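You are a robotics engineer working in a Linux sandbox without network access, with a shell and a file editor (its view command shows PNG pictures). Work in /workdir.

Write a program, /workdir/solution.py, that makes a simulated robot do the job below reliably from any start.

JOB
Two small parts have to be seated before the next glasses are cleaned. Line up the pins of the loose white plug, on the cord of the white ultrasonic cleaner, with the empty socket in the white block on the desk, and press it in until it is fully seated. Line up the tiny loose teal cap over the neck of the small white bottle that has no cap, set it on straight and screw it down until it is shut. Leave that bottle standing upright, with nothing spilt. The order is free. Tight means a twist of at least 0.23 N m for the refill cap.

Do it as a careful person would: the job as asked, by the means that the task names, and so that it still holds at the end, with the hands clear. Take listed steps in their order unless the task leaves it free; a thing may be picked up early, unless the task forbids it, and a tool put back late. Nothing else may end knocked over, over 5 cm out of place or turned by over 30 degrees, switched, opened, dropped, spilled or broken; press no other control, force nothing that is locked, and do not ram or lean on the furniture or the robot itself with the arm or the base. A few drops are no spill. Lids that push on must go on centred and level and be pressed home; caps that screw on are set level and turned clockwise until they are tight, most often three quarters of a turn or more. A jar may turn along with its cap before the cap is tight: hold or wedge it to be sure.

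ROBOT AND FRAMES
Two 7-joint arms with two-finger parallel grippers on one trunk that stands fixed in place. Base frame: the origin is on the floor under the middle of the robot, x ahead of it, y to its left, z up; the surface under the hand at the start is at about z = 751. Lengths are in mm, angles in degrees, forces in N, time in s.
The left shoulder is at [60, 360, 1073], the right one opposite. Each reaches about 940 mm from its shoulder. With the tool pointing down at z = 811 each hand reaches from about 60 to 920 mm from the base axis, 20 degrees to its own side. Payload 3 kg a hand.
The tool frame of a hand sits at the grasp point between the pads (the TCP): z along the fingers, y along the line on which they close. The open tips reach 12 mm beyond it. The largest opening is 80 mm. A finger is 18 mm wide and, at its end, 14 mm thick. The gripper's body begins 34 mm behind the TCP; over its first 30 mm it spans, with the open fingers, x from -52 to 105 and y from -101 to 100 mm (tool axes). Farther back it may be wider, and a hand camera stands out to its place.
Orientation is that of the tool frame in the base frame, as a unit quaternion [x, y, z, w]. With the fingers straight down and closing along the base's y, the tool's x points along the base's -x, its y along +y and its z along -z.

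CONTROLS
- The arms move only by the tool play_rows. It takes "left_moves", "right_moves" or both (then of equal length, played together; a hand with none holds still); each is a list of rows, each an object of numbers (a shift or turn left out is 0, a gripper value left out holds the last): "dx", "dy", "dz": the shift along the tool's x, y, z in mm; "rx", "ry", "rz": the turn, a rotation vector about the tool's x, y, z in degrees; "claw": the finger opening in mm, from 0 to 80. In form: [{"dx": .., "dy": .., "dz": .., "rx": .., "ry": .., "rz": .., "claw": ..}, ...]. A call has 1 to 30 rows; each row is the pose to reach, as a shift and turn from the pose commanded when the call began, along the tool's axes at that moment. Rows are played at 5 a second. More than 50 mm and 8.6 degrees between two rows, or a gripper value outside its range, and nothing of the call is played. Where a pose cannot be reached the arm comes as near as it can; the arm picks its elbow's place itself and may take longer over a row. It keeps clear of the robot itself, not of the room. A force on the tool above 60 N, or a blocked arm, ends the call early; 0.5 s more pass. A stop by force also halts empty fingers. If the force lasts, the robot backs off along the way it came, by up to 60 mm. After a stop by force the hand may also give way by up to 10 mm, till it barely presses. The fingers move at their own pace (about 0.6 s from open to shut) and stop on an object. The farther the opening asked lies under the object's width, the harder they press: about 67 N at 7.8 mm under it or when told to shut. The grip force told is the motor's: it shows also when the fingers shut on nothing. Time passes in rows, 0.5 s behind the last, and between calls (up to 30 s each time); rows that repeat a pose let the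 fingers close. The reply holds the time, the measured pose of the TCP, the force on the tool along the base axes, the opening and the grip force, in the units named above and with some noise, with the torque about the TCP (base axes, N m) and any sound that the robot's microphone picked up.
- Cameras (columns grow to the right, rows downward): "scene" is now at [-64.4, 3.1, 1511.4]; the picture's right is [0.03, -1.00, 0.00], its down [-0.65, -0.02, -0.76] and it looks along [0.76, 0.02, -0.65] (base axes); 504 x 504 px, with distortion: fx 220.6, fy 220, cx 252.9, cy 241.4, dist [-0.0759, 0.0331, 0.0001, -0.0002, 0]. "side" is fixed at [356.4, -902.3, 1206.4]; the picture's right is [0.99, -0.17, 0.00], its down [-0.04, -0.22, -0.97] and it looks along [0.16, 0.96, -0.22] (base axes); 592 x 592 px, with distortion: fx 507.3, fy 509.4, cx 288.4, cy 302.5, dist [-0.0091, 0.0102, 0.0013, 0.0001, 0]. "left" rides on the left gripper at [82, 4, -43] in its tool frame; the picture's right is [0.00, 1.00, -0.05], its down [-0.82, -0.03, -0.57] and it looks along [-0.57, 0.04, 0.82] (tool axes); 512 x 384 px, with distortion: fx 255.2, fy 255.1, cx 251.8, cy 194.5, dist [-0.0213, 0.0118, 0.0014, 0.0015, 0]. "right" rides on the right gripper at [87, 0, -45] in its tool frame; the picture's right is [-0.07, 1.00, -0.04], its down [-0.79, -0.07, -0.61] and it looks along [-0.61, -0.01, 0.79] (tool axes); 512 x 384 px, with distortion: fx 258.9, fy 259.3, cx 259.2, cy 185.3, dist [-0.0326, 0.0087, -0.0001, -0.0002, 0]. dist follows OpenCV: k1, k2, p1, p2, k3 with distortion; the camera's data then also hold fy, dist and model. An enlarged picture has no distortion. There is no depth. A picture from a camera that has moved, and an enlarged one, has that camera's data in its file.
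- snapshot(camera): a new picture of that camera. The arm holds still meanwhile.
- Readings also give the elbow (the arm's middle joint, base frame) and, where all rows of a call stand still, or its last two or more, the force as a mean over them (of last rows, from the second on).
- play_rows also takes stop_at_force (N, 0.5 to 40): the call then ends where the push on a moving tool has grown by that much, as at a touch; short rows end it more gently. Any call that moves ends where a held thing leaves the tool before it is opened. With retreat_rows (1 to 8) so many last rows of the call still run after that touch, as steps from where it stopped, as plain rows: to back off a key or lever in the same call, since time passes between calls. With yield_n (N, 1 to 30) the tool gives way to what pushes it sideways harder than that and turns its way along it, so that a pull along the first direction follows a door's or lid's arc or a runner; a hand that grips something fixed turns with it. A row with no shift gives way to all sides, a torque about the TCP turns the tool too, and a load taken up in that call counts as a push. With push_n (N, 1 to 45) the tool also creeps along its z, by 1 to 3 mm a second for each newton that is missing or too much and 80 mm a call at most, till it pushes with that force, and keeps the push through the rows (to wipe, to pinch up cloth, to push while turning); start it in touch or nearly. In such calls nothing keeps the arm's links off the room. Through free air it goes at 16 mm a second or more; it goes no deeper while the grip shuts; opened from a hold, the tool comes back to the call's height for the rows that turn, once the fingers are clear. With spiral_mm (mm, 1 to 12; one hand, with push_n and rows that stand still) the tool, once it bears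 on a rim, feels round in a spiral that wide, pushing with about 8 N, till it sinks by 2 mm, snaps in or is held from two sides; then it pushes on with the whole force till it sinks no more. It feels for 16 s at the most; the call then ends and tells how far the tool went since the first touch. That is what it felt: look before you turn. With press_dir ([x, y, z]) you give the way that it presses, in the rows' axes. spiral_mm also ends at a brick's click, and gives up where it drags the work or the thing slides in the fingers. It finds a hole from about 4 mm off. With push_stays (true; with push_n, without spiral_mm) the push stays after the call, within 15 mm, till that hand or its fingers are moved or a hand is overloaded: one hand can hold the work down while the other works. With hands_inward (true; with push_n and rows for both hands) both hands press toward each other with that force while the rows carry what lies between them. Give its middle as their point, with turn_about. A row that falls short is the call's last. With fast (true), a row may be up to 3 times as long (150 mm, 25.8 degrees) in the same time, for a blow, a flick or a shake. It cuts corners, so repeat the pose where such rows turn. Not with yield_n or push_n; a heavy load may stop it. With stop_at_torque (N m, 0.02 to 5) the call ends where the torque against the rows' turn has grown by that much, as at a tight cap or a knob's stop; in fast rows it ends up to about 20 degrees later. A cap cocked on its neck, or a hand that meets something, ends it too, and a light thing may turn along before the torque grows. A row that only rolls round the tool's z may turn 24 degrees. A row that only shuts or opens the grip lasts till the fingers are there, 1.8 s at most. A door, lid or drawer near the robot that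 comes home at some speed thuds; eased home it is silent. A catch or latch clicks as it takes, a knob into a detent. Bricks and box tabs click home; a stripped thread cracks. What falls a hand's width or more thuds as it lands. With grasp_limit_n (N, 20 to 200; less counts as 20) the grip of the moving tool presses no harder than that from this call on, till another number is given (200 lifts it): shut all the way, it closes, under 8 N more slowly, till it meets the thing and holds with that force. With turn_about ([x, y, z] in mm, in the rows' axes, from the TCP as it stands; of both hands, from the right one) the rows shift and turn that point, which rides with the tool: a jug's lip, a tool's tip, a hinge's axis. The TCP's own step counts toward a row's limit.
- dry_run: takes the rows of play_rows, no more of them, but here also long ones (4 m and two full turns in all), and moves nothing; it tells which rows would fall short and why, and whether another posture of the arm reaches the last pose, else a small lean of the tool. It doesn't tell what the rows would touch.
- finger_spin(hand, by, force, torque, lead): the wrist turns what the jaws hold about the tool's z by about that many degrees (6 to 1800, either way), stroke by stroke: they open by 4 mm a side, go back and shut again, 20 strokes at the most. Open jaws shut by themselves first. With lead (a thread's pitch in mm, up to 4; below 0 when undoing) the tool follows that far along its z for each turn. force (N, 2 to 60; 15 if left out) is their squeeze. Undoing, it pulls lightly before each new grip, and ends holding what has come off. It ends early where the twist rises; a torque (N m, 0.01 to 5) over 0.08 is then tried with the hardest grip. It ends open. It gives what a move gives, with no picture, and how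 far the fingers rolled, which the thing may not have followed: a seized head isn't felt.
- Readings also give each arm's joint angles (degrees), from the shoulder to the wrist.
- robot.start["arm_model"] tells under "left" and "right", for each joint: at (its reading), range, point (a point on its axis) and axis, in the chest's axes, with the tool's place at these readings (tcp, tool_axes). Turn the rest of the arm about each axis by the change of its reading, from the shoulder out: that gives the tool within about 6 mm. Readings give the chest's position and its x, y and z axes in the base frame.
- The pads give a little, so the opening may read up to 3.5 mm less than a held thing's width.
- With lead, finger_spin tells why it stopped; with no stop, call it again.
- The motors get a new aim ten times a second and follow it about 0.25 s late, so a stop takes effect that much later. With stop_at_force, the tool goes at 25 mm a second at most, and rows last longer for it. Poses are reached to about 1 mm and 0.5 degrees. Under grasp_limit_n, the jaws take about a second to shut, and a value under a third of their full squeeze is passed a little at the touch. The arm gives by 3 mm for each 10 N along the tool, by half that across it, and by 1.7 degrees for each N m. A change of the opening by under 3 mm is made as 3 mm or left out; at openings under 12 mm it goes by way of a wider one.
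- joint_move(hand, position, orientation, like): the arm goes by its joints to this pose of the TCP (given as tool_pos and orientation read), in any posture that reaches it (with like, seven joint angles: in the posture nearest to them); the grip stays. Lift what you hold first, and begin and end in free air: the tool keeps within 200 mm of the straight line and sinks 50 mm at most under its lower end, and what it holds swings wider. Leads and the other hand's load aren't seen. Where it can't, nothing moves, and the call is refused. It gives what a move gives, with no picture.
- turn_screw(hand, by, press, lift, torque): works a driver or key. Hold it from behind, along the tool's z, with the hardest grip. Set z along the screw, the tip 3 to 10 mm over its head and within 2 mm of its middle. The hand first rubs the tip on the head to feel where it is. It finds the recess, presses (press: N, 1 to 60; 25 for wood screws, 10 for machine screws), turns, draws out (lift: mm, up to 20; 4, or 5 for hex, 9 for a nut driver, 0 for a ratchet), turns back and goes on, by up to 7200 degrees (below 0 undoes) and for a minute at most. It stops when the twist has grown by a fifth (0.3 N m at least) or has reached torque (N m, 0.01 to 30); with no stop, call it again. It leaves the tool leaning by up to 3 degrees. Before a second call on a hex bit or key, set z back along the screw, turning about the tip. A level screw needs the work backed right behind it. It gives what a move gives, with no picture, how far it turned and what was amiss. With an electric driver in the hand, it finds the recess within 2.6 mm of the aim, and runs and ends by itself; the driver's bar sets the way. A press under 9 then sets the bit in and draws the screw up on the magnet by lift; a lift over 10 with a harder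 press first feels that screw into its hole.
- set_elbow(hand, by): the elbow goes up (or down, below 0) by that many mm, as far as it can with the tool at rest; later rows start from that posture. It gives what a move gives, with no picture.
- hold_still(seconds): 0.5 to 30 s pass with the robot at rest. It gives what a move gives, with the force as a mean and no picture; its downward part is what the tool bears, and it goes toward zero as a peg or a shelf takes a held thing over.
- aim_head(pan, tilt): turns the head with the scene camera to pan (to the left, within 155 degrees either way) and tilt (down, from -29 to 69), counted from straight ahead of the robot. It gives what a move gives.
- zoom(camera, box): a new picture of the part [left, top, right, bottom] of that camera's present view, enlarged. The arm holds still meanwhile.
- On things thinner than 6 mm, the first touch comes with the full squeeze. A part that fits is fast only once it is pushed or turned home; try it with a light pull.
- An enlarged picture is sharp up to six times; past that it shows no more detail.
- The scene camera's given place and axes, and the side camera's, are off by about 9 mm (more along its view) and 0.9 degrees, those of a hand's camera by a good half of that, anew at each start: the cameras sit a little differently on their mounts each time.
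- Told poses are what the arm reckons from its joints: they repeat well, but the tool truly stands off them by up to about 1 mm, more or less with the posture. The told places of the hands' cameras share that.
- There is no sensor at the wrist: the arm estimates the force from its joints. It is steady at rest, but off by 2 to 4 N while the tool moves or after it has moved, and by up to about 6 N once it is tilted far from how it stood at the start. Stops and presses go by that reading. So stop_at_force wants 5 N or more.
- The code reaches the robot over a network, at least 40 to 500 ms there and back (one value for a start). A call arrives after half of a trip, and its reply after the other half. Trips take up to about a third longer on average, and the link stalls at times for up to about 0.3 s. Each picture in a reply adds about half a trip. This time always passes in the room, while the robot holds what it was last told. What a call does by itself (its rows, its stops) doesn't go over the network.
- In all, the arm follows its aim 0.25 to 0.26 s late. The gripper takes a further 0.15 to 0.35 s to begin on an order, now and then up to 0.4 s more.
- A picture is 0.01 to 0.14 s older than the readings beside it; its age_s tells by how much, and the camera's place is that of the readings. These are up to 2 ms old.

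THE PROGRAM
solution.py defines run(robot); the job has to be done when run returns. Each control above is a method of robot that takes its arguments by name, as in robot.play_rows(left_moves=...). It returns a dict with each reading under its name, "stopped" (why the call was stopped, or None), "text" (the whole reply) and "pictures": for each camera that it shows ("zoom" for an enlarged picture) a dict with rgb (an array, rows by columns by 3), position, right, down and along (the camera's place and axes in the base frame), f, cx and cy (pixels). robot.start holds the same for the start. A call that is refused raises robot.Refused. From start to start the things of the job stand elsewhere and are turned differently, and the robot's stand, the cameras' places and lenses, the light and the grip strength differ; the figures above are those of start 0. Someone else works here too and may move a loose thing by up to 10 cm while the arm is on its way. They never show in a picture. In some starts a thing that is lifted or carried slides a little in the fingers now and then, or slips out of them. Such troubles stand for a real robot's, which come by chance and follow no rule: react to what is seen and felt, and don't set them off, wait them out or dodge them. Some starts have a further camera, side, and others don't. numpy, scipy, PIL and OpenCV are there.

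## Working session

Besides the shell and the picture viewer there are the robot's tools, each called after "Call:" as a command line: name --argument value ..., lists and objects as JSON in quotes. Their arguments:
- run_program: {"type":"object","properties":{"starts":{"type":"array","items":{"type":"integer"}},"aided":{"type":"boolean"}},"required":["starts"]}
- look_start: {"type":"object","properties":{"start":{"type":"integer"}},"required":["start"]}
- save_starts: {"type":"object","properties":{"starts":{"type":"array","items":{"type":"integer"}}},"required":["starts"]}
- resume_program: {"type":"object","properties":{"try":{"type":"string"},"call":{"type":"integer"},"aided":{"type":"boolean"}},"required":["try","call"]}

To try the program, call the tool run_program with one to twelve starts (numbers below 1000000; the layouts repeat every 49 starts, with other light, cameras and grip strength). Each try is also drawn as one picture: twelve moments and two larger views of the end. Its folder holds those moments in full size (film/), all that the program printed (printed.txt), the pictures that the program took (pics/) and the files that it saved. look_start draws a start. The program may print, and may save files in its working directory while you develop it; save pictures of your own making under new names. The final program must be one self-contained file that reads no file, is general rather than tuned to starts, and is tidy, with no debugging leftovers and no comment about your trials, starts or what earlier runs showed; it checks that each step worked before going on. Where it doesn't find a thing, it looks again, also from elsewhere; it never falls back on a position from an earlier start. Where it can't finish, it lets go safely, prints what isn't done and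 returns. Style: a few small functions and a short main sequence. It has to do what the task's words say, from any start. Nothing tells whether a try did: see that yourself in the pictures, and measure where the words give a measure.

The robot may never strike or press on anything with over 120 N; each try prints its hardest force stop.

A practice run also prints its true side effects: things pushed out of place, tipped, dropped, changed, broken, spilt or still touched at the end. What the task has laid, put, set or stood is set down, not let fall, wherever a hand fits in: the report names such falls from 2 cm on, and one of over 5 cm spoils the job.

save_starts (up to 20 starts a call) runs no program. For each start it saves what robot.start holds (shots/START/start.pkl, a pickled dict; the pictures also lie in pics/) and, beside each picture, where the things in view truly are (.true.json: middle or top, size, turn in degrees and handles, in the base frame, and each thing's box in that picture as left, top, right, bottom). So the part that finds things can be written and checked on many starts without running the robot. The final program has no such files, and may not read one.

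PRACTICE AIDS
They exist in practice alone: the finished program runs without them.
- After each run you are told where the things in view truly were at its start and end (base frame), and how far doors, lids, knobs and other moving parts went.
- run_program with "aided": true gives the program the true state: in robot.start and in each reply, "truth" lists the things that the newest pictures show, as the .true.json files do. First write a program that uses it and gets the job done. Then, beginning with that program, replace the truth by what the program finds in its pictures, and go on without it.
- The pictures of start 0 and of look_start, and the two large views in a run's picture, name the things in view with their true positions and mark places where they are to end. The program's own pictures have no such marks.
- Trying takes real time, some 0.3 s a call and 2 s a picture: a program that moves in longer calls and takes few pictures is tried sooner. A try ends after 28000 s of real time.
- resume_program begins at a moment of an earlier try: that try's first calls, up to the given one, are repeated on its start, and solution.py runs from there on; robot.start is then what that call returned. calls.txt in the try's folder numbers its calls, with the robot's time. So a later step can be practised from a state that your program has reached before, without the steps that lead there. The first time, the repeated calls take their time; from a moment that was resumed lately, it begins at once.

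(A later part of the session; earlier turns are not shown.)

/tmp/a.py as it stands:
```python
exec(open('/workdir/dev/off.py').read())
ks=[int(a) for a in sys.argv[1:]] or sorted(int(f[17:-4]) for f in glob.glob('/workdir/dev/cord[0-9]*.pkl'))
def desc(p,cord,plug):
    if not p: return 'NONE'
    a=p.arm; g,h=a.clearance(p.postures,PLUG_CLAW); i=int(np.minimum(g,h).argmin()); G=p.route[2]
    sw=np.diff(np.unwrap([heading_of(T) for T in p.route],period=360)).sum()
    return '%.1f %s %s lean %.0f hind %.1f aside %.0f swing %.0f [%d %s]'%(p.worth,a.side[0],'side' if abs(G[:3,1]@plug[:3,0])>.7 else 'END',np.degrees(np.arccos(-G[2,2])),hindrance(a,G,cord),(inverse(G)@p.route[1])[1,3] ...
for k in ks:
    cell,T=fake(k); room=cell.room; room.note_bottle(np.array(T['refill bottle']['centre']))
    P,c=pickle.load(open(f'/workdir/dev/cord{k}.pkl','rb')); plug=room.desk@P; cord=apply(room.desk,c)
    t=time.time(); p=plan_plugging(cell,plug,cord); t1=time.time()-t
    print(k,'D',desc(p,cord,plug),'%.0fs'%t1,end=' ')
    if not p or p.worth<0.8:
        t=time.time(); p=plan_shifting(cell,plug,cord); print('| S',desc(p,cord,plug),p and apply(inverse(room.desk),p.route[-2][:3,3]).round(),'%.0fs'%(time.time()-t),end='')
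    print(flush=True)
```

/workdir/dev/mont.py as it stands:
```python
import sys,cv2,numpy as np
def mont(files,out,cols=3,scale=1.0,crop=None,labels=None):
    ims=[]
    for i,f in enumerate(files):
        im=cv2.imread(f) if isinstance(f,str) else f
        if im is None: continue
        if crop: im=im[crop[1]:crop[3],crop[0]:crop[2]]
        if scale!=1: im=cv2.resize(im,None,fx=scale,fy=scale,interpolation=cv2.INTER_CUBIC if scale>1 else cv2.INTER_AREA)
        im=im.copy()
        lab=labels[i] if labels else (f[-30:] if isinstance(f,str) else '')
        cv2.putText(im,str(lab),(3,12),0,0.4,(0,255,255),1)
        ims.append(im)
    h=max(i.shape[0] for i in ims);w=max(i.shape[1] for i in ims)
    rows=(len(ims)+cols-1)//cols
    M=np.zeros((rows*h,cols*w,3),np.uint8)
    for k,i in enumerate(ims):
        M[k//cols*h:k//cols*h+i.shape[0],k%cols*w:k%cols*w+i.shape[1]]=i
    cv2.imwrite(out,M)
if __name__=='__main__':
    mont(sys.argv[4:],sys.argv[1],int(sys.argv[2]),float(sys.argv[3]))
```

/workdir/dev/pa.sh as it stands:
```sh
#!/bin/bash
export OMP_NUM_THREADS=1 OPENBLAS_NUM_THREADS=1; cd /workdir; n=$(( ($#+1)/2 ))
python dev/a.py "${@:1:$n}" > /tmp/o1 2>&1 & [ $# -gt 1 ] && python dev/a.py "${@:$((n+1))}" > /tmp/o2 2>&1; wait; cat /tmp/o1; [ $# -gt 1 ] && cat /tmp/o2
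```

```bash
cd /workdir && cat src/g_cap.py; for f in dev/mk.sh dev/mkr.sh dev/tidy.sh dev/t3.py dev/t9.py dev/aid.py dev/ed.py; do echo "== $f"; cat $f; done
```

```text
# ---------------------------------------------------------------- the cap

def hook(arm, held, mouth, heading, turn):
    """Catch the neck with one side of the cap's rim, level the cap and lower it; tells whether it sank on."""
    def at(out, depth, tilt):
        rim = pose(mouth, heading * UP) @ pose((10.3 + out, 0, -depth), (0, tilt, 0))
        return rim @ pose((-10.3, 0, 0), (turn - heading) * UP) @ inverse(held)

    def sunk():
        return mouth[2] - (arm.tool @ held)[2, 3]

    arm.settle(at(2.8, -6, 18))
    path = ((2.8, -2, 18), (2.8, 2, 18), (2.8, 2, 18), (0, 2, 18), (-1.5, 2, 18), (-2.2, 2.3, 12), (-2.8, 2.6, 6),
            (-3.3, 3, 0), (-3.3, 3, 0))
    before = arm.read("wrist_force")[2]
    arm.play([inverse(arm.tool) @ at(*step) for step in path])
    if arm.read("wrist_force")[2] - before < 6:
        arm.move(at(-2, 13, 0), 2, stop_at_force=7)
    if 1.3 < sunk() < 6:
        arm.move(at(-2, 13, 0), 2, stop_at_force=10)
    return sunk() > 4


def seat_cap(arm, held, bottle, heading):
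    """Set the held cap on the neck, each new try at a slightly different turn. A bottle that comes up with it is capped."""
    home = bottle
    arm.carry([tool_pose(bottle + 150 * UP, heading)])
    for turn in (0, 10, -10, 5, -5, 15, 2, 12, -8, 7, -3, -13):
        bottle = confirm(arm, BOTTLE, bottle, 25)
        cap = arm.tool @ held
        cap = fit(CAP, cap, [arm.view(cap[:3, 3], 30)], (0.1, 0.3, 3, 0, 0.5, 0), (6, 4, 3, 2, 1.5, 1)).place
        held = inverse(arm.tool) @ cap
        towards_home = heading if (bottle - home) @ arm.tool[:3, 0] > -6 else heading + 180
        if hook(arm, held, bottle + 104 * UP, towards_home, turn):
            return
        arm.carry([tool_pose(bottle + 150 * UP, heading)])
        if measure(arm, BOTTLE, bottle + 34 * UP, rise=0.3).share > 0.7:
            return arm.put_down([tool_pose(bottle + 105 * UP, heading)])
    raise Failed("the cap did not go on the neck")


def set_cap(plan, cap, bottle):
    """Pick the upright cap up and set it on the bottle."""
    _, arm, route, _ = begin([plan])
    heading = heading_of(route[0])
    arm.grip(50)
    arm.approach(tool_pose(confirm(arm, CAP, cap, 25) + 60 * UP, heading))
    grasp = tool_pose(confirm(arm, CAP, cap, 25) + 16 * UP, heading)
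    arm.approach(grasp)
    try:
        arm.take(24.4)
        arm.carry([shifted(grasp, 125 * UP)])
        seat_cap(arm, inverse(tool_pose(16 * UP, heading)), bottle, heading)
    except Failed:
        if arm.holds():
            arm.put_down([shifted(arm.tool, 25 * UP), shifted(grasp, 125 * UP), grasp])
        raise
    finally:
        arm.withdraw(50, 110)


def rearrange_cap(cell, cap, bottle):
    """Move the cap to an open spot and, unless it is upright, tip it about a quarter turn towards that."""
    middle, axis = apply(cap, 7.6 * UP), cap[:3, 2]
    middle[2] = max(apply(cap, CAP[0])[:, 2].min(), cell.room.desk[2, 3]) + 17.5
    headings = range(0, 360, 20) if abs(axis[2]) > 0.7 else [bearing(axis)]
    moves = [(h + a, lean, lean) for h in headings for a in (0, 180) for lean in (0, 30, 45)]
    if axis[2] < 0.7:
        moves += [move for h in headings for low in (-28, -23, -18) for move in ((h, low, 48), (h + 180, 48, low))]
    places = [cell.room.at(-400, y, 17.5) for y in range(-80, 300, 40)]
    place = min((p for p in places if length(p - bottle) > 190), key=lambda p: length(p - middle))
    routes, merits = [], []
    for (heading, first, last), swing in itertools.product(moves, (0, 70, -70, 140, -140)):
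        pick, put = tool_pose(middle, heading, first), tool_pose(place, heading + swing, last)
        routes.append([shifted(T, z * UP) for T, z in ((pick, 110), (pick, 0), (pick, 20), (put, 20), (put, 0))])
        merits.append(abs(last - first) / 10 - abs(swing) / 200)
    _, arm, route, _ = begin([arm.choose(routes, 50, merits, margin=12) for arm in cell.arms])
    arm.grip(50)
    try:
        arm.approach(route[1])
        arm.take(24.4)
        arm.put_down(route[2:])
    finally:
        arm.grip(50)
        arm.move(shifted(arm.tool, 110 * UP), 20)


def put_cap_on(cell, bottle):
    """Bring the cap to where it can be taken from above, if need be, and set it on the bottle."""
    for _ in range(6):
        cap = find_cap(cell)
        cell.park()
        foot = cap[:3, 3]
        stops = ((foot, 130, 0), (foot, 16, 0), (foot, 130, 0), (bottle, 150, 0), (bottle, 122, 18), (bottle, 122, -18))
        routes = [[tool_pose(p + z * UP, heading, lean) for p, z, lean in stops] for heading in range(0, 360, 20)]
        plan = cap[2, 2] > 0.9 and best_plan(arm.choose(routes, 50, margin=20, least=6) for arm in cell.arms)
        if plan:
            return set_cap(plan, foot, bottle)
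        rearrange_cap(cell, cap, bottle)
    raise Failed("the cap could not be turned upright")


def plan_screwing(cell, bottle):
    """Plans for one hand to hold the bottle from the side and the other to turn the cap from across it."""
    holds = []
    for arm, heading in itertools.product(cell.arms, range(0, 360, 15)):
        grips = [tool_pose(bottle + z * UP, heading, lean) @ pose((0, 0, -3)) for lean, z in ((84, 62), (78, 57), (70, 50))]
        plan = arm.choose([[g @ pose((50, 0, -80)), g @ pose((10, 0, -55)), g] for g in grips], 70, margin=15, skip=["bottle"])
        holds += [plan] if plan else []
    options = list(itertools.product((50, 62), (245, 225, 205, 185, 165), (60, 30)))
    pairs = []
    for hold in sorted(holds, key=lambda plan: -plan.worth):
        routes = []
        for lean, across, stroke in options:
            turn = [tool_pose(bottle + 108 * UP, heading_of(hold.route[0]) + across - a, lean) for a in (0, stroke)]
            routes.append([turn[0] @ pose((0, 0, -60)), *turn])
        beside = hold.postures[-1]
        turn = hold.arm.other.choose(routes, 40, [o[2] / 50 for o in options], 20, skip=["bottle"], beside=beside)
        pairs += [(hold, turn)] if turn else []
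        if len(pairs) == 8:
            break
    if not pairs:
        raise Failed("there is no room for both hands at the bottle")
    return max(pairs, key=lambda pair: pair[0].worth + pair[1].worth)


def stroke(arm, turns, squeeze, enough):
    """Turn the cap by each of the turns till the twist is enough, and let go. Gives the twist that it bore."""
    def twist():
        return -arm.other.read("ft_torque")[2]

    arm.grip(0, squeeze)
    down, start = -arm.tool[2, :3], twist()
    for turn in turns:
        steps = [pose(turn=down * a) for a in np.linspace(0, turn, int(turn / 7) + 2)[1:]]
        arm.play(steps, **(dict(push_n=6, press_dir=down.tolist()) if turn > 5 else {}))
        if twist() - start > enough:
            break
    loaded = twist()
    arm.grip(40)
    return min(loaded - start, loaded - twist())


def screw_cap(cell, seen):
    """Hold the bottle and turn the cap down till it has borne the twist twice."""
    hold, turn = plan_screwing(cell, seen)
    holder, arm = hold.arm, turn.arm
    sweep = length(turn_of(inverse(turn.route[1]) @ turn.route[2]))
    with contextlib.ExitStack() as afterwards:
        holder.grip(70)
        holder.travel(hold.postures[0])
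        holder.move(shifted(hold.route[1], confirm(holder, BOTTLE, seen, 25) - seen), 15)
        afterwards.callback(holder.move, hold.route[0], 15)
        bottle = confirm(holder, BOTTLE, seen, 25)
        holder.approach(shifted(hold.route[2], bottle - seen))
        afterwards.callback(holder.withdraw, 70, 50)
        holder.take(43, 45)
        arm.grip(40)
        arm.travel(turn.postures[0])
        afterwards.callback(arm.park)
        grasp = shifted(turn.route[1], confirm(arm, CAP, bottle + 96 * UP, 9) - seen - 95 * UP)
        arm.approach(grasp)
        afterwards.callback(arm.withdraw, 40, 60)
        for _ in range(int(900 / sweep)):
            if stroke(arm, [sweep], 22, 1) > 0.1:
                arm.settle(grasp)
                if all(stroke(arm, [1] * 10, 45, 0.4) > 0.3 for _ in range(2)):
                    return
            grasp = shifted(grasp, -sweep / 180 * UP)
            arm.settle(grasp)
    raise Failed("the cap did not become tight")


def shut_bottle(cell):
    bottle, capped = find_bottle(cell)
    if not capped:
        put_cap_on(cell, bottle)
        bottle, capped = find_bottle(cell)
    if not capped:
        raise Failed("the cap is not on the bottle")
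    screw_cap(cell, bottle)


== dev/mk.sh
#!/bin/bash
# mk.sh test-file [src parts...]
cd /workdir; t=$1; cat src/[a-y]_*.py dev/aid.py $t > solution.py
== dev/mkr.sh
#!/bin/bash
# mkr.sh test-file run-folder [index of the plug state]
cd /workdir; dev/mk.sh $1
python - $2 ${3:-0} >> solution.py <<'PY'
import sys,pickle
D=pickle.load(open(f'/workdir/runs/{sys.argv[1]}/data.pkl','rb'))
print('DESK=',D['desk'].tolist()); print('CORR=',{k:v.tolist() for k,v in D['corr'].items()})
if 'cord' in D:
    e=D['cord'][int(sys.argv[2])]; print('BOTTLE0=',[[float(x) for x in p] for p in e['boxes']['bottle']])
    if 'plug' in e: print('PLUG0=np.array(',e['plug'].tolist(),')'); print('CORD0=np.array(',e['r'].round(1).tolist(),')')
PY
== dev/tidy.sh
#!/bin/bash
cd /workdir; cat src/[a-y]_*.py | grep -v '# DEBUG' > solution.py; python -m pyflakes solution.py 2>/dev/null; wc -l solution.py
== dev/t3.py
def run(robot):
    cell=Cell(robot)
    attempt(lambda: persist(survey,cell,2) and persist(plug_in,cell,2))
    attempt(cell.park); finish(cell)
== dev/t9.py
_run=run
def run(robot):
    attempt(_run,robot); cell=CELL[0]
    if cell.room.desk is not None: cell.view(cell.room.at(-400,200,40),380)
    T=tr()
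    if T: log('NOTE CAP',np.subtract(T['refill cap']['centre'],T['refill bottle']['centre']),'PLUG',np.subtract(T[PN[0]]['centre'],T['socket']['centre']))
    finish(cell)
== dev/aid.py
import pickle, time, traceback
np.set_printoptions(precision=2,suppress=True,linewidth=220)
LOG=open('log.txt','w'); CALLS=open('long.txt','w'); DATA={}; CELL=[]; DEPTH=[0]
def log(*a):
    print(*a,file=LOG,flush=True); print(*a,file=CALLS,flush=True)
def tr(cell=None): return {k:v[-1] for k,v in DATA.get('truth',{}).items()}
def brief(x):
    if isinstance(x,Fit): return 'Fit(%.2f %s)'%(x.share,brief(x.place))
    if isinstance(x,Plan): return 'Plan(%.2f %s %s %s)'%(x.worth,x.arm.side,x.postures[0].round(),brief(x.route[-1]))
    if isinstance(x,np.ndarray) and x.shape==(4,4): return '%s z%s h%.0f'%(x[:3,3].round(1),x[:3,2].round(2),heading_of(x))
    if isinstance(x,np.ndarray) and x.size>12: return 'arr%s'%(x.shape,)
    if isinstance(x,tuple): return ' | '.join(map(brief,x))
    if isinstance(x,float): return '%.2f'%x
    return str(x)
def show(arm,tag,names=()):
    o=arm.cell.state;T=tr();h=arm.side
    log(tag,o['time'],o[h+'_tool_pos'],'F',o[h+'_wrist_force'],'gap',o[h+'_finger_gap'],*[(T[n]['centre'],T[n]['yaw'],T[n]['tilt']) for n in names if n in T])
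def pack(v): return dict(rgb=cv2.imencode('.png',v.raw)[1],position=v.pose[:3,3],right=v.pose[:3,0],down=v.pose[:3,1],along=v.pose[:3,2],f=v.focal,cx=v.middle[0],cy=v.middle[1])
def dump(): pickle.dump(DATA,open('data.pkl','wb'))
class Spy:
    def __init__(s,r): s.r=r; s.start=r.start; s.Refused=r.Refused; s.note(r.start); s.n=0
    def note(s,o):
        for t in o.get('truth',[]):
            if t['name']=='refill cap' and t['centre'][1]>380 and t['centre'][2]>800: continue
            DATA.setdefault('truth',{}).setdefault(t['name'],[]).append(t)
        return o
    def __getattr__(s,n):
        def call(**k):
            s.n+=1
            try: o=s.note(getattr(s.r,n)(**k))
            except s.Refused as e:
                log('REFUSED',s.n,n,e,np.round(k.get('like',0)),np.round(k.get('position',0)),'from',CELL and 'hand' in k and CELL[0].state[k['hand']+'_joint angles']); raise
            h=k.get('hand') or ('left' if 'left_moves' in k else 'right' if 'right_moves' in k else None)
            if h:
                extra=[l[:200] for l in o['text'].split('\n') if not l.startswith(('left_','right_','chest','head','time','right joints','left joints','stops so far'))]
                line=('   #%d'%s.n,n[:5],h[0],o['time'],o[h+'_tool_pos'],'F',o[h+'_wrist_force'],'Tz',o['left_ft_torque'][2],o['right_ft_torque'][2],'gap',o[h+'_finger_gap'],o[h+'_grasp_force'],np.round(o[h+'_joint angles']),{a:b for a,b in k.items() if a in('push_n','stop_at_force','spiral_mm')} or '',extra or '')
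                (log if (extra and n=='play_rows' and 'stop_at_force' not in k) or (o['stopped'] and n!='play_rows') else lambda *a:print(*a,file=CALLS,flush=True))(*line)
            else: print('   #%d'%s.n,n,k.get('camera',''),file=CALLS)
            return o
        return call
_vi=View.__init__
def _v(s,p,*a): _vi(s,p,*a); s.raw=np.asarray(p['rgb'],np.uint8)
View.__init__=_v
_ci=Cell.__init__
def _c(s,r): _ci(s,Spy(r)); CELL[:]=[s]
Cell.__init__=_c
def trace(name,note=None,owner=None):
    f=getattr(owner,name) if owner else globals().get(name)
    if f is None: return
    def g(*a,**k):
        t=time.process_time()
        try: r=f(*a,**k)
        except Failed as e: log('#%d'%CELL[0].robot.n,name,'FAILED',e); raise
        log('#%d'%CELL[0].robot.n,name,brief(r) if r is not None else '',(note(r,*a,**k) or '') if note else '','(%.0fs)'%(time.process_time()-t) if time.process_time()-t>5 else ''); return r
    g.__name__=name
    setattr(owner,name,g) if owner else globals().__setitem__(name,g)
def store(tag,**k): DATA.setdefault(tag,[]).append(k)
def _sv(r,cell):
    DATA['desk']=cell.room.desk; DATA['corr']=cell.corrections
    return 'socket %s yaw %.1f '%(cell.room.at(11,0,80).round(1),turn_of(cell.room.desk)[2]-90)+' '.join(str(np.r_[c[:3,3],turn_of(c)].round(1)) for c in cell.corrections.values())+' n=%d'%calibrate.n
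trace('survey',_sv)
trace('measure',lambda r,c,s,f,**k:('cap' if s is CAP else 'bottle')+' '+getattr(c,'side','scene'))
trace('fit_plug',lambda r,room,v,c:store('fit_plug',views=[pack(x) for x in v],middle=c,r=tuple(fit_plug.last)) or 'share %.2f n%d sc %.0f'%(fit_plug.last.share,len(v),getattr(trace_cord,'score',0)))
trace('spot_plug',lambda r,room,v:store('cord' if len(v)>3 else 'cord0',views=[pack(x) for x in v],place=r,boxes=dict(room.boxes),score=trace_cord.score))
trace('find_plug',lambda r,cell:DATA['cord'][-1].update(plug=r[0],r=r[1]))
trace('hook',lambda r,arm,held,mouth,h,t:'held %s turn %d depth %.1f'%(brief(held),t,(arm.tool@held)[2,3]-mouth[2]))
trace('stroke',lambda r,arm,*a:'%s gap %s F %s'%(arm.tool[:3,3].round(1),a[1],arm.other.read('wrist_force')))
for n in ('set_cap','plan_screwing','screw_cap'): trace(n)
def attempt(f,*a):
    try: f(*a); return True
    except Failed as e: log('failed',e)
    except Exception: log(traceback.format_exc())
    finally: dump()
trace('fit_cap',lambda r,v,m:store('fit_cap',views=[pack(x) for x in v],middle=m,r=tuple(r),truth=tr().get('refill cap')) or 'hollow %.2f'%fit_cap.hollow)
def _pd(p,cell,plug,cord,*a):
    if not p: return 'NONE'
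    G=p.route[2]; sw=np.diff(np.unwrap([heading_of(T) for T in p.route],period=360)).sum()
    w=38; PLAY=14; up=len(p.route)>8 and (p.route[-1]@inverse(G)@plug)[2,1]<0; g=inverse(plug)@G
    return '{%s%s l%.0f r%.0f h%.1f a%.0f w%.0f}'%('SLV' if w<20 else 'side' if abs(G[:3,1]@plug[:3,0])>.7 else 'END','^'*int(up)+'H'*int(p.route[5][2,3]>950),np.degrees(np.arccos(-G[2,2])),np.degrees(np.arctan2(-g[0,2],-g[2,2])),hindrance(p.arm,G,cord,w+PLAY),(inverse(G)@p.route[1])[1,3],sw)
trace('plan_plugging',_pd); trace('plan_shifting',_pd)
for n in ('rearrange_cap','plan_dragging','plan_unhooking','shift_plug','drag_plug','insert_plug','press_plug','socket_is_empty','find_bottle'): trace(n)
PN=['ultrasonic cleaner plug']
def resumed(robot,desk,corr):
    class R:
        start=dict(robot.start); Refused=robot.Refused
        def __getattr__(s,n): return getattr(robot,n)
    R.start['pictures']={}
    for c in ('scene','left','right'):
        o=robot.snapshot(camera=c); p=dict(R.start['pictures'],**o['pictures']); R.start.update(o); R.start['pictures']=p
    cell=Cell(R()); DATA['desk']=cell.room.desk=np.array(desk); DATA['corr']={k:np.array(v) for k,v in corr.items()}; cell.corrections={k:np.array(v) for k,v in corr.items()}
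    return cell
def finish(cell):
    if cell.room.desk is not None: cell.view(cell.room.at(-200,180,40),380)
    U=DATA.get('truth',{}).get('ultrasonic cleaner')
    if U: log('CLEANER moved',np.subtract(U[-1]['centre'],U[0]['centre']))
    log('END',cell.state['time']); dump()
    cell.do('aim_head',pan=120,tilt=0)
@contextlib.contextmanager
def watch(cell,plan,side=112,slope=25):
    """debug: the left camera watches every move of the right arm"""
    L=cell.left; rest=L.rest; mv=Arm.move
    def m(s,*a,**k):
        r=mv(s,*a,**k)
        if s is cell.right and length((s.tool-DATA.get('wl',0))[:3,3])>21:
            DATA['wl']=s.tool
            v=L.view((s.tool[:3,3]*3+cell.room.at(*CORD_OUTLET))/4,150); store('watch',view=pack(v),n=cell.robot.n); U=DATA['truth']['ultrasonic cleaner']
            log('   watch',cell.robot.n,apply(inverse(cell.room.desk),s.tool[:3,3]).round(),np.subtract(U[-1]['centre'],U[0]['centre']))
        return r
    if plan.arm is cell.right and L.aim(cell.room.at(-130,100,60),side,slope,560): L.rest=L.tool; Arm.move=m
    try: yield
    finally: Arm.move=mv; L.rest=rest
== dev/ed.py
import re
def sub(f,a,b):
    f='/workdir/src/'+f if '/' not in f else f
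    s=open(f).read(); assert s.count(a)==1,(f,a,s.count(a)); open(f,'w').write(s.replace(a,b))
def func(f,name,new):
    f='/workdir/src/'+f if '/' not in f else f
    s=open(f).read(); i=s.index('def %s('%name); m=re.compile(r'\n\n\n(?=\S)|\n*\Z').search(s,i); open(f,'w').write(s[:i]+new.strip('\n')+s[m.start():])
```

```bash
cd /workdir && cp -r src src_bak_062 && dev/mk.sh dev/t3.py && python -m pyflakes solution.py; cat dev/s3.py dev/tops.py dev/a.py dev/pa.sh
```

```text
# s3.py RUN...: one line per plug move, and top views of each state
exec(open('/workdir/dev/ds.py').read())
import re
ims=[]; N=8
def top(P,c):
    im=np.full((230,200,3),40,np.uint8); im[-1]=im[:,-1]=128
    px=lambda p:np.c_[(320-p[:,1])/2,(80-p[:,0])/2].astype(np.int32)
    for n in ('cleaner','block','glasses','shelf'): cv2.rectangle(im,*map(tuple,px(np.array(Room().boxes[n]))),(90,90,90))
    for j,part in sorted(enumerate(PLUG),key=lambda a:apply(P,a[1])[:,2].mean()): cv2.fillConvexPoly(im,cv2.convexHull(px(apply(P,part))),(255,255,255) if j<2 else (200,100,255))
    for i in np.argsort(c[:,2]): cv2.circle(im,tuple(px(c)[i]),1,cv2.applyColorMap(np.uint8([[min(255,max(0,c[i,2]*2+30))]]),cv2.COLORMAP_JET)[0,0].tolist(),-1)
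    return im
for r in runs(*sys.argv[1:]):
    D=load(r); out=r+':'; L=open(f'/workdir/runs/{r}/long.txt').read().split('\n'); gap=''
    for l in L:
        m=re.search(r' gap ([\d.]+) ',l)
        if m: gap=m[1]
        for pat,fmt in ((r'#(\d+) fit_plug .*z\[.* (\S+) *\].*share (\S+)','\n  #{} z{} fit {}'),(r'plan_(\w)\w+ Plan\((\S+) (\w)',' {}({}{})'),(r'plan_.*(\{.*\})','{}'),(r'heard: (snap|thud)',' *{}*'),(r'in hand (\S+)',' h{}'),(r'confirm plug (\S+)',' c{}'),(r'TROUBLE \S+ (.{0,24})',' !{} g'+gap),(r'(shift|drag|insert|press)_plug  ',' {}'),(r'^  (touch|spiral|in) ([-\d.]+) ',' {}{}'),(r'CLEANER moved (.*)','\n  cleaner {}'),(r'^(Traceback|REFUSED)',' {}'),(r'^NOTE (.*)',' {}')):
            m=re.search(pat,l)
            if m: out+=fmt.format(*m.groups())
        m=re.search(r'unwinding (\S+)\.\d+ off (\S+) score (\S+)',l)
        if m and ' turn ' not in out.split('\n')[-1]: out+=' turn {} off {} sc {}'.format(*m.groups())
    print(out)
    row=[label(top(inverse(D['desk'])@e['plug'],apply(inverse(D['desk']),e['r'])),r[9:]+':%d'%i) for i,e in enumerate(D.get('cord',[])) if 'plug' in e][:N]
    ims+=row+[np.zeros((2,2),np.uint8)]*0
sheet(ims,N)
# tops.py K | RUN:idx ...: large top and side views of plug states
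__name__='x'
exec(open('/workdir/dev/a.py').read())
def big(P,c,room):
    im=np.full((400,300,3),40,np.uint8); im[-1]=im[:,-1]=128
    for px,key in ((lambda p:np.c_[(320-p[:,1]),(10-p[:,0])].astype(np.int32),lambda p:p[:,2]),(lambda p:np.c_[(320-p[:,1]),(395-p[:,2])].astype(np.int32),lambda p:-p[:,0])):
        for n in ('cleaner','block','glasses','shelf'): cv2.rectangle(im,*map(tuple,px(np.array(room.boxes[n]))),(90,90,90)) if key(np.array([[0,0,1]]))[0] else 0
        items=[(key(apply(P,part)).mean(),j,part) for j,part in enumerate(PLUG)]+[(key(c)[i],10+i,None) for i in range(len(c))]
        for _,j,part in sorted(items,key=lambda a:a[0]):
            if j<10: cv2.fillConvexPoly(im,cv2.convexHull(px(apply(P,part))),(255,255,255) if j<2 else (200,100,255))
            else: cv2.circle(im,tuple(px(c)[j-10]),3,cv2.applyColorMap(np.uint8([[min(255,max(0,c[j-10,2]*2+30))]]),cv2.COLORMAP_JET)[0,0].tolist(),-1)
    return im
ims=[]
for k in ks:
    cell,plug,cord=state(k); I=inverse(cell.room.desk); P=I@plug
    ims.append(label(big(P,apply(I,cord),cell.room),'%s roll %.0f pitch %.0f t%s'%(k[-6:],np.degrees(np.arctan2(-P[2,0],P[2,2])),np.degrees(np.arcsin(P[2,1])),[int(unwinding(cell.room,plug,cord,b)) for b in (-25,25)])))
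sheet(ims,min(6,len(ims)))
# a.py K | RUN:idx ... offline planner
exec(open('/workdir/dev/ds.py').read())
src=open('/workdir/dev/aid.py').read(); exec(src[src.index('def _pd'):src.index("trace('plan_plugging'")])
ks=sys.argv[1:] or sorted((f[17:-4] for f in glob.glob('/workdir/dev/cord[0-9]*.pkl')),key=int)
def desc(p,cord,plug):
    if not p: return 'NONE'
    a=p.arm; g,h=a.clearance(p.postures,44); i=int(np.minimum(g,h).argmin())
    return '%.1f %s %s [%d %s]'%(p.worth,a.side[0],_pd(p,0,plug,cord),i,why(a,p.postures[i],44,1))
def state(k):
    if ':' in k:
        r,i=k.split(':'); D=load(r); e=[e for e in D['cord'] if 'plug' in e][int(i)]; cell,T=fake(int(r.split('start')[1])%49)
        cell.room.desk=D['desk']; cell.room.boxes['bottle']=e['boxes']['bottle']; return cell,e['plug'],e['r']
    cell,T=fake(int(k)); room=cell.room; room.note_bottle(np.array(T['refill bottle']['centre']))
    P,c=pickle.load(open(f'/workdir/dev/cord{k}.pkl','rb')); return cell,room.desk@P,apply(room.desk,c)
if __name__=='__main__':
  for k in ks:
    cell,plug,cord=state(k); room=cell.room
    t=time.time(); p=plan_plugging(cell,plug,cord); t1=time.time()-t
    out='%s roll %.0f D %s %.0fs'%(k,np.degrees(np.arctan2(-plug[2,0],plug[2,2])),desc(p,cord,plug),t1)
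    if (not p or p.worth<0) and os.environ.get('S'):
        if os.environ['S']=='1': t=time.time(); p=plan_shifting(cell,plug,cord); out+=' | S %s %s %.0fs'%(desc(p,cord,plug),p and apply(inverse(room.desk),p.route[-2][:3,3]).round(),time.time()-t)
        p=plan_unhooking(cell,plug,cord)
        if p:
            g=inverse(plug)@p.route[1]; out+=' | U %.1f %s z%s x%.1f w%.0f'%(p.worth,g[:3,3].round(),g[:3,2],g[1,0],np.diff(np.unwrap([heading_of(T) for T in p.route],period=360)).sum())
            setq(cell.left,p.postures[-2]); P=p.route[-2]@inverse(g); c=np.linspace(apply(P,(0,-40,2)),room.at(*CORD_OUTLET),100); out+=' then '+desc(plan_plugging(cell,P,c),c,P)
    print(out,flush=True)
#!/bin/bash
export OMP_NUM_THREADS=1 OPENBLAS_NUM_THREADS=1; cd /workdir; n=$(( ($#+1)/2 ))
python dev/a.py "${@:1:$n}" > /tmp/o1 2>&1 & [ $# -gt 1 ] && python dev/a.py "${@:$((n+1))}" > /tmp/o2 2>&1; wait; cat /tmp/o1; [ $# -gt 1 ] && cat /tmp/o2
python3.13: No module named pyflakes
```

Call:
run_program --starts '[260,262,269,277]' --aided true

```text
start 260: the program ran to its end; ended at 404 s after 256 calls; force stops 0; side effects: none; picture: runs/063_start260/film.png
truly, at the start (base frame, mm): ultrasonic cleaner plug middle [869.0, -13.0, 772.0], turned -107.0 degrees; socket middle [929.0, -207.0, 829.0], turned -95.0 degrees; refill bottle middle [444.0, 164.0, 801.0], turned 152.0 degrees; cleaner start button middle [710.0, 147.0, 833.0], slid to -0.0 (shut 0.0, open 2.0); cleaner lid middle [776.0, 202.0, 842.0], turned to -0.0 degrees (shut 0.0, open 98.0); keyboard middle [948.0, 118.0, 1039.0], turned -93.0 degrees; ultrasonic cleaner middle [765.0, 203.0, 792.0], turned -95.0 degrees; refill cap middle [734.0, 514.0, 850.0], turned -130.0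 degrees
truly, at the end (base frame, mm): ultrasonic cleaner plug middle [916.0, -205.0, 829.0], turned -95.0 degrees; socket middle [929.0, -207.0, 829.0], turned -95.0 degrees; refill bottle middle [444.0, 164.0, 801.0], turned 152.0 degrees; measuring jug middle [544.0, 618.0, 822.0], turned -56.0 degrees
truly, parts that move: cleaner start button slides from 0 (shut) to 2 (open) mm: -0 at the start, -0 to -0 on the way, -0 at the end; cleaner lid turns from 0 (shut) to 98 (open) degrees: -0 at the start, -0 to -0 on the way, -0 at the end; reading glasses left temple turns from 84 (shut) to 0 (open) degrees: 0 at the start, 0 to 0 on the way, 0 at the end; desk lamp switch slides from 0 (shut) to 2 (open) mm: -0 at the start, -0 to -0 on the way, -0 at the end; reading glasses right temple turns from 88 (shut) to 0 (open) degrees: 0 at the start, 0 to 0 on the way, 0 at the end; computer power button slides from 0 (shut) to 2 (open) mm: -0 at the start, -0 to -0 on the way, -0 at the end; top pedestal drawer slides from 0 (shut) to 455 (open) mm: 0 at the start, 0 to 0 on the way, 0 at the end
plug_in, try 1: the plug was not found

start 262: the program ran to its end; ended at 382 s after 246 calls; force stops 0; side effects: none; picture: runs/063_start262/film.png
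truly, at the start (base frame, mm): ultrasonic cleaner plug middle [700.0, 10.0, 763.0], turned 100.0 degrees; socket middle [919.0, -172.0, 820.0], turned -91.0 degrees; refill bottle middle [505.0, 48.0, 792.0], turned 152.0 degrees; cleaner start button middle [676.0, 166.0, 824.0], slid to -0.0 (shut 0.0, open 2.0); cleaner lid middle [738.0, 226.0, 834.0], turned to -0.0 degrees (shut 0.0, open 98.0); keyboard middle [916.0, 139.0, 1030.0], turned -90.0 degrees; ultrasonic cleaner middle [727.0, 226.0, 783.0], turned -91.0 degrees
truly, at the end (base frame, mm): ultrasonic cleaner plug middle [905.0, -171.0, 820.0], turned 88.0 degrees; socket middle [919.0, -172.0, 820.0], turned -91.0 degrees; refill bottle middle [505.0, 48.0, 792.0], turned 152.0 degrees; measuring jug middle [502.0, 658.0, 813.0], turned -38.0 degrees; refill cap middle [666.0, 534.0, 841.0], turned -137.0 degrees
truly, parts that move: cleaner start button slides from 0 (shut) to 2 (open) mm: -0 at the start, -0 to -0 on the way, -0 at the end; cleaner lid turns from 0 (shut) to 98 (open) degrees: -0 at the start, -0 to -0 on the way, -0 at the end; reading glasses left temple turns from 84 (shut) to 0 (open) degrees: 0 at the start, 0 to 0 on the way, 0 at the end; desk lamp switch slides from 0 (shut) to 2 (open) mm: -0 at the start, -0 to -0 on the way, -0 at the end; reading glasses right temple turns from 88 (shut) to 0 (open) degrees: 0 at the start, 0 to 0 on the way, 0 at the end; computer power button slides from 0 (shut) to 2 (open) mm: -0 at the start, -0 to -0 on the way, -0 at the end; top pedestal drawer slides from 0 (shut) to 455 (open) mm: 0 at the start, 0 to 0 on the way, 0 at the end

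start 269: the program ran to its end; ended at 262 s after 152 calls; force stops 0; side effects: bath tipped; bath cord is still touched; picture: runs/063_start269/film.png
truly, at the start (base frame, mm): ultrasonic cleaner plug middle [663.0, 27.0, 776.0], turned -175.0 degrees; socket middle [894.0, -227.0, 835.0], turned -95.0 degrees; refill bottle middle [568.0, -142.0, 807.0], turned -34.0 degrees; cleaner start button middle [677.0, 128.0, 839.0], slid to -0.0 (shut 0.0, open 2.0); cleaner lid middle [744.0, 183.0, 848.0], turned to -0.0 degrees (shut 0.0, open 98.0); keyboard middle [916.0, 97.0, 1044.0], turned -93.0 degrees
truly, at the end (base frame, mm): ultrasonic cleaner plug middle [426.0, 460.0, 1107.0], turned -13.0 degrees; socket middle [894.0, -227.0, 835.0], turned -95.0 degrees; refill bottle middle [568.0, -142.0, 807.0], turned -34.0 degrees; ultrasonic cleaner cord middle [404.0, 452.0, 1110.0]; cleaner start button middle [499.0, 357.0, 922.0], slid to -0.0 (shut 0.0, open 2.0); ultrasonic cleaner middle [451.0, 395.0, 858.0], turned 86.0 degrees; cleaner lid middle [437.0, 345.0, 863.0], turned to -0.0 degrees (shut 0.0, open 98.0); measuring jug middle [538.0, 534.0, 827.0], turned -37.0 degrees
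truly, parts that move: cleaner start button slides from 0 (shut) to 2 (open) mm: -0 at the start, -0 to -0 on the way, -0 at the end; cleaner lid turns from 0 (shut) to 98 (open) degrees: -0 at the start, -0 to -0 on the way, -0 at the end; reading glasses left temple turns from 84 (shut) to 0 (open) degrees: 0 at the start, 0 to 0 on the way, 0 at the end; desk lamp switch slides from 0 (shut) to 2 (open) mm: -0 at the start, -0 to -0 on the way, -0 at the end; reading glasses right temple turns from 88 (shut) to 0 (open) degrees: 0 at the start, 0 to 0 on the way, 0 at the end; computer power button slides from 0 (shut) to 2 (open) mm: -0 at the start, -0 to -0 on the way, -0 at the end; top pedestal drawer slides from 0 (shut) to 455 (open) mm: 0 at the start, 0 to 0 on the way, 0 at the end
plug_in, try 1: the plug was not found
plug_in, try 2: the plug could not be seen from two sides

start 277: the program ran to its end; ended at 347 s after 189 calls; force stops 0; side effects: none; picture: runs/063_start277/film.png
truly, at the start (base frame, mm): ultrasonic cleaner plug middle [702.0, -15.0, 774.0], turned -154.0 degrees; socket middle [951.0, -277.0, 837.0], turned -96.0 degrees; refill bottle middle [553.0, 68.0, 809.0], turned -103.0 degrees; cleaner start button middle [736.0, 80.0, 841.0], slid to -0.0 (shut 0.0, open 2.0); cleaner lid middle [803.0, 134.0, 850.0], turned to -0.0 degrees (shut 0.0, open 98.0); ultrasonic cleaner middle [792.0, 135.0, 799.0], turned -96.0 degrees; refill cap middle [590.0, -137.0, 764.0], turned -72.0 degrees; ultrasonic cleaner cord middle [763.0, -30.0, 824.0]; refill cap middle [777.0, 437.0, 858.0], turned -81.0 degrees
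truly, at the end (base frame, mm): ultrasonic cleaner plug middle [706.0, 13.0, 779.0], turned -153.0 degrees; socket middle [951.0, -277.0, 837.0], turned -96.0 degrees; refill bottle middle [553.0, 68.0, 809.0], turned -103.0 degrees; measuring jug middle [619.0, 561.0, 829.0], turned -139.0 degrees
truly, parts that move: cleaner start button slides from 0 (shut) to 2 (open) mm: -0 at the start, -0 to -0 on the way, -0 at the end; cleaner lid turns from 0 (shut) to 98 (open) degrees: -0 at the start, -0 to -0 on the way, -0 at the end; reading glasses left temple turns from 84 (shut) to 0 (open) degrees: 0 at the start, 0 to 0 on the way, 0 at the end; desk lamp switch slides from 0 (shut) to 2 (open) mm: -0 at the start, -0 to -0 on the way, -0 at the end; reading glasses right temple turns from 88 (shut) to 0 (open) degrees: 0 at the start, 0 to 0 on the way, 0 at the end; top pedestal drawer slides from 0 (shut) to 455 (open) mm: 0 at the start, 0 to 0 on the way, 0 at the end
plug_in, try 1: the fingers missed what they should take
plug_in, try 2: the plug is no longer where it was seen
```

```bash
cd /workdir && python dev/s3.py 063 && cat runs/063_start269/log.txt | cut -c1-220
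```

```text
063_start260:
  #95 z1. fit 0.93 p(2.67r){side l28 r0 h0.0 a0 w90} u(1.59l) !the plug was not found g32.0
  #175 z0.86 fit 0.95 p(-0.67r){sideH l13 r3 h0.0 a0 w68} c0.96 c0.92 h0.96 touch12.1 in7.3 insert touch13.2 *snap* press
  cleaner [-14. -17.   0.]
063_start262:
  #92 z0.7 fit 0.94 p(-2.33r){side^ l32 r0 h1.9 a0 w-371} s(-0.89l){END l31 r50 h0.0 a0 w30} c0.97 c0.96 shift
  #163 z0.7 fit 0.95 p(-0.25r){side^ l14 r0 h0.0 a0 w-372} c0.84 c0.76 h0.91 touch12.0 in10.7 insert touch13.7 *snap* press
  cleaner [ 2. -2.  0.]
063_start269:
  #87 z0.92 fit 0.81 p(-8.87r){sideH l57 r-12 h6.0 a-12 w66} p(1.53r){side l28 r-9 h0.0 a-0 w78} u(1.13l) !the plug was not found g31.7 !the plug could not be se g80.0
  cleaner [-282.  211.   61.]
063_start277:
  #90 z0.71 fit 0.93 p(-10.84r){side^H l13 r6 h6.0 a24 w-99} s(-3.02r){side l55 r18 h2.9 a0 w20} c0.88 c0.92 !the fingers missed what  g58.3
  #158 z0.71 fit 0.94 s(-4.85r){side l45 r15 h4.9 a0 w19} c0.89 c0.32 !the plug is no longer wh g52.1
  cleaner [0. 0. 0.]
#55 survey  socket [ 894.2 -227.7  834.1] yaw -95.4 [-0.4 -1.  -7.8  0.4  0.  -0. ] [ 3.2 -2.3 -6.3  0.  -0.5 -0.3] [ 1.7  5.   4.8 -0.5 -0.4  0.1] n=10 (7s)
#57 measure Fit(0.98 [ 569.7 -139.2  754.1] z[0. 0. 1.] h180) bottle scene 
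#58 find_bottle [ 569.71 -139.24  754.06] | False  
#59 socket_is_empty True  
#71 spot_plug [668.67  29.92 790.52]  
#87 spot_plug [663.18  31.7  786.46]  
#87 fit_plug [662.   23.6 786.9] z[ 0.08 -0.39  0.92] h6 share 0.81 n4 sc 103 (5s)
#87 find_plug [662.   23.6 786.9] z[ 0.08 -0.39  0.92] h6 | arr(120, 3)  (13s)
#92 plan_plugging Plan(-8.87 right [-13.  55.  34.  88.  35.  59.  61.] [ 855. -224.  838.] z[ 0.83 -0.08 -0.56] h175) {sideH l57 r-12 h6.0 a-12 w66} 
#92 plan_plugging Plan(1.53 right [ -10.   34.   20.  103.   24.   47. -107.] [ 856.3 -224.1  839.4] z[ 0.64 -0.06 -0.77] h-5) {side l28 r-9 h0.0 a-0 w78} 
#92 plan_unhooking Plan(1.13 left [ 75.  59. -68.  93.  67.  68.  99.] [724. -56. 854.] z[-0.01 -0.8  -0.6 ] h-86)  
#119 fit_plug FAILED the plug was not found
TROUBLE plug_in the plug was not found
#134 measure Fit(0.98 [ 569.7 -139.3  754.1] z[0. 0. 1.] h180) bottle scene 
#135 find_bottle [ 569.71 -139.27  754.06] | False  
#136 socket_is_empty True  
#147 spot_plug [ 560.6  -137.46  781.45]  
#147 spot_plug [ 765.3  -327.27  767.6 ]  
#147 fit_plug FAILED the plug could not be seen from two sides
#147 find_plug FAILED the plug could not be seen from two sides
TROUBLE plug_in the plug could not be seen from two sides
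CLEANER moved [-282.  211.   61.]
END 258.8
```

```bash
cd /workdir && ls runs | grep -E "start(269|277|24|32|220|228|73|81)$"; python dev/s3.py $(ls runs | grep -E "05[0-9]_start(269|277|220|228)$"); cat dev/ds.py
```

```text
027_start32
028_start32
037_start32
041_start32
045_start32
047_start32
053_start32
057_start220
060_start269
060_start277
063_start269
063_start277
057_start220: p(-8.25r){side l60 r-12 h6.6 a-4 w68} s(-0.63r){side l26 r5 h1.9 a0 w9} c0.74 c0.91 shift p(-0.20r){side l1 r-0 h0.6 a0 w-283} c0.91 c0.91 h0.69 !the plug has turned in t g52.0 p(-8.48r){side l44 r-30 h4.2 a-0 w112} s(-9.94r){side l43 r-37 h4.5 a0 w-36} c0.9 c0.92 !the hand met something o g52.0
  cleaner [0. 0. 0.]
exec(open('/workdir/dev/off.py').read())
from mont import mont
def load(run): return pickle.load(open(f'/workdir/runs/{run}/data.pkl','rb'))
def bgr(v): return np.ascontiguousarray(np.clip(v.rgb if isinstance(v,View) else v['rgb'],0,255).astype(np.uint8)[...,::-1])
def calib(D):
    v=View(D['scene_socket'][0]); px=find_holes(v,831); P=v.on_level(px,831); sights=[('scene',v,px)]
    for cam,tag in (('left','left_socket'),('right','socket')):
        for p in D[tag]:
            v=View(p); sights.append((cam,v,find_holes(v,831)))
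    return calibrate(sights,pose(P.mean(0)-[0,0,80]))
def draw(v,shape,place,half=None):
    im=bgr(v); im=np.clip(im*(200/np.percentile(im,98)),0,255).astype(np.uint8)
    for p in outline(shape,place,v)[1]: cv2.circle(im,tuple((p*8).round().astype(int)),6,(0,0,255),-1,cv2.LINE_AA,3)
    if half:
        c=v.project(place[:3,3]); r=int(half*v.scale(place[:3,3])); im=cv2.resize(cv2.getRectSubPix(im,(2*r,2*r),tuple(c.round())),(300,300),interpolation=cv2.INTER_CUBIC)
    return im
def unpack(p): return View(dict(p,rgb=cv2.imdecode(p['rgb'],1)))
def runs(*pats): return [os.path.basename(d) for p in pats for d in sorted(glob.glob('/workdir/runs/%s*'%p))]
def sheet(ims,cols,out='/tmp/m.png'):
    h=max(i.shape[0] for i in ims); w=max(i.shape[1] for i in ims); rows=-(-len(ims)//cols); M=np.zeros((rows*h,cols*w,3),np.uint8)
    for k,i in enumerate(ims):
        if i.ndim==2: i=np.dstack([np.clip(i,0,255).astype(np.uint8)]*3)
        M[k//cols*h:k//cols*h+i.shape[0],k%cols*w:k%cols*w+i.shape[1]]=i
    cv2.imwrite(out,M)
def label(im,t): cv2.putText(im,t,(3,14),0,0.45,(0,255,255),1,cv2.LINE_AA); return im
```

```bash
cd /workdir && python dev/s3.py 060_start269 060_start277; python dev/tops.py 060_start269:0 063_start269:0 060_start277:0 063_start277:0 063_start277:1 063_start260:0 063_start260:1 060_start263:0 060_start282:0 060_start288:0
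```

```text
060_start269: p(-7.78r){side l57 r-12 h6.3 a-4 w66} s(-0.81r){side l23 r5 h1.8 a-0 w9} c0.93 c0.86 shift p(0.24r){side l2 r-0 h0.4 a0 w76} c0.95 c0.9 h0.94 touch17.8 *snap* spiral0.4 in1.3 insert touch13.4 press
  cleaner [0. 0. 0.]
060_start277: p(-9.83r){side^ l13 r6 h5.9 a24 w-99} s(-2.45r){side l55 r18 h2.4 a0 w20} c0.89 c0.9 !the fingers missed what  g58.3 p(-2.59r){side l62 r46 h0.0 a0 w114} s(-1.41l){END l41 r70 h0.0 a0 w2} c0.93 c0.89 shift p(-2.21r){side l18 r30 h1.4 a0 w102} c0.95 c0.94 h0.97 touch11.2 in6.4 insert touch13.4 *snap* press
  cleaner [0. 0. 0.]
```

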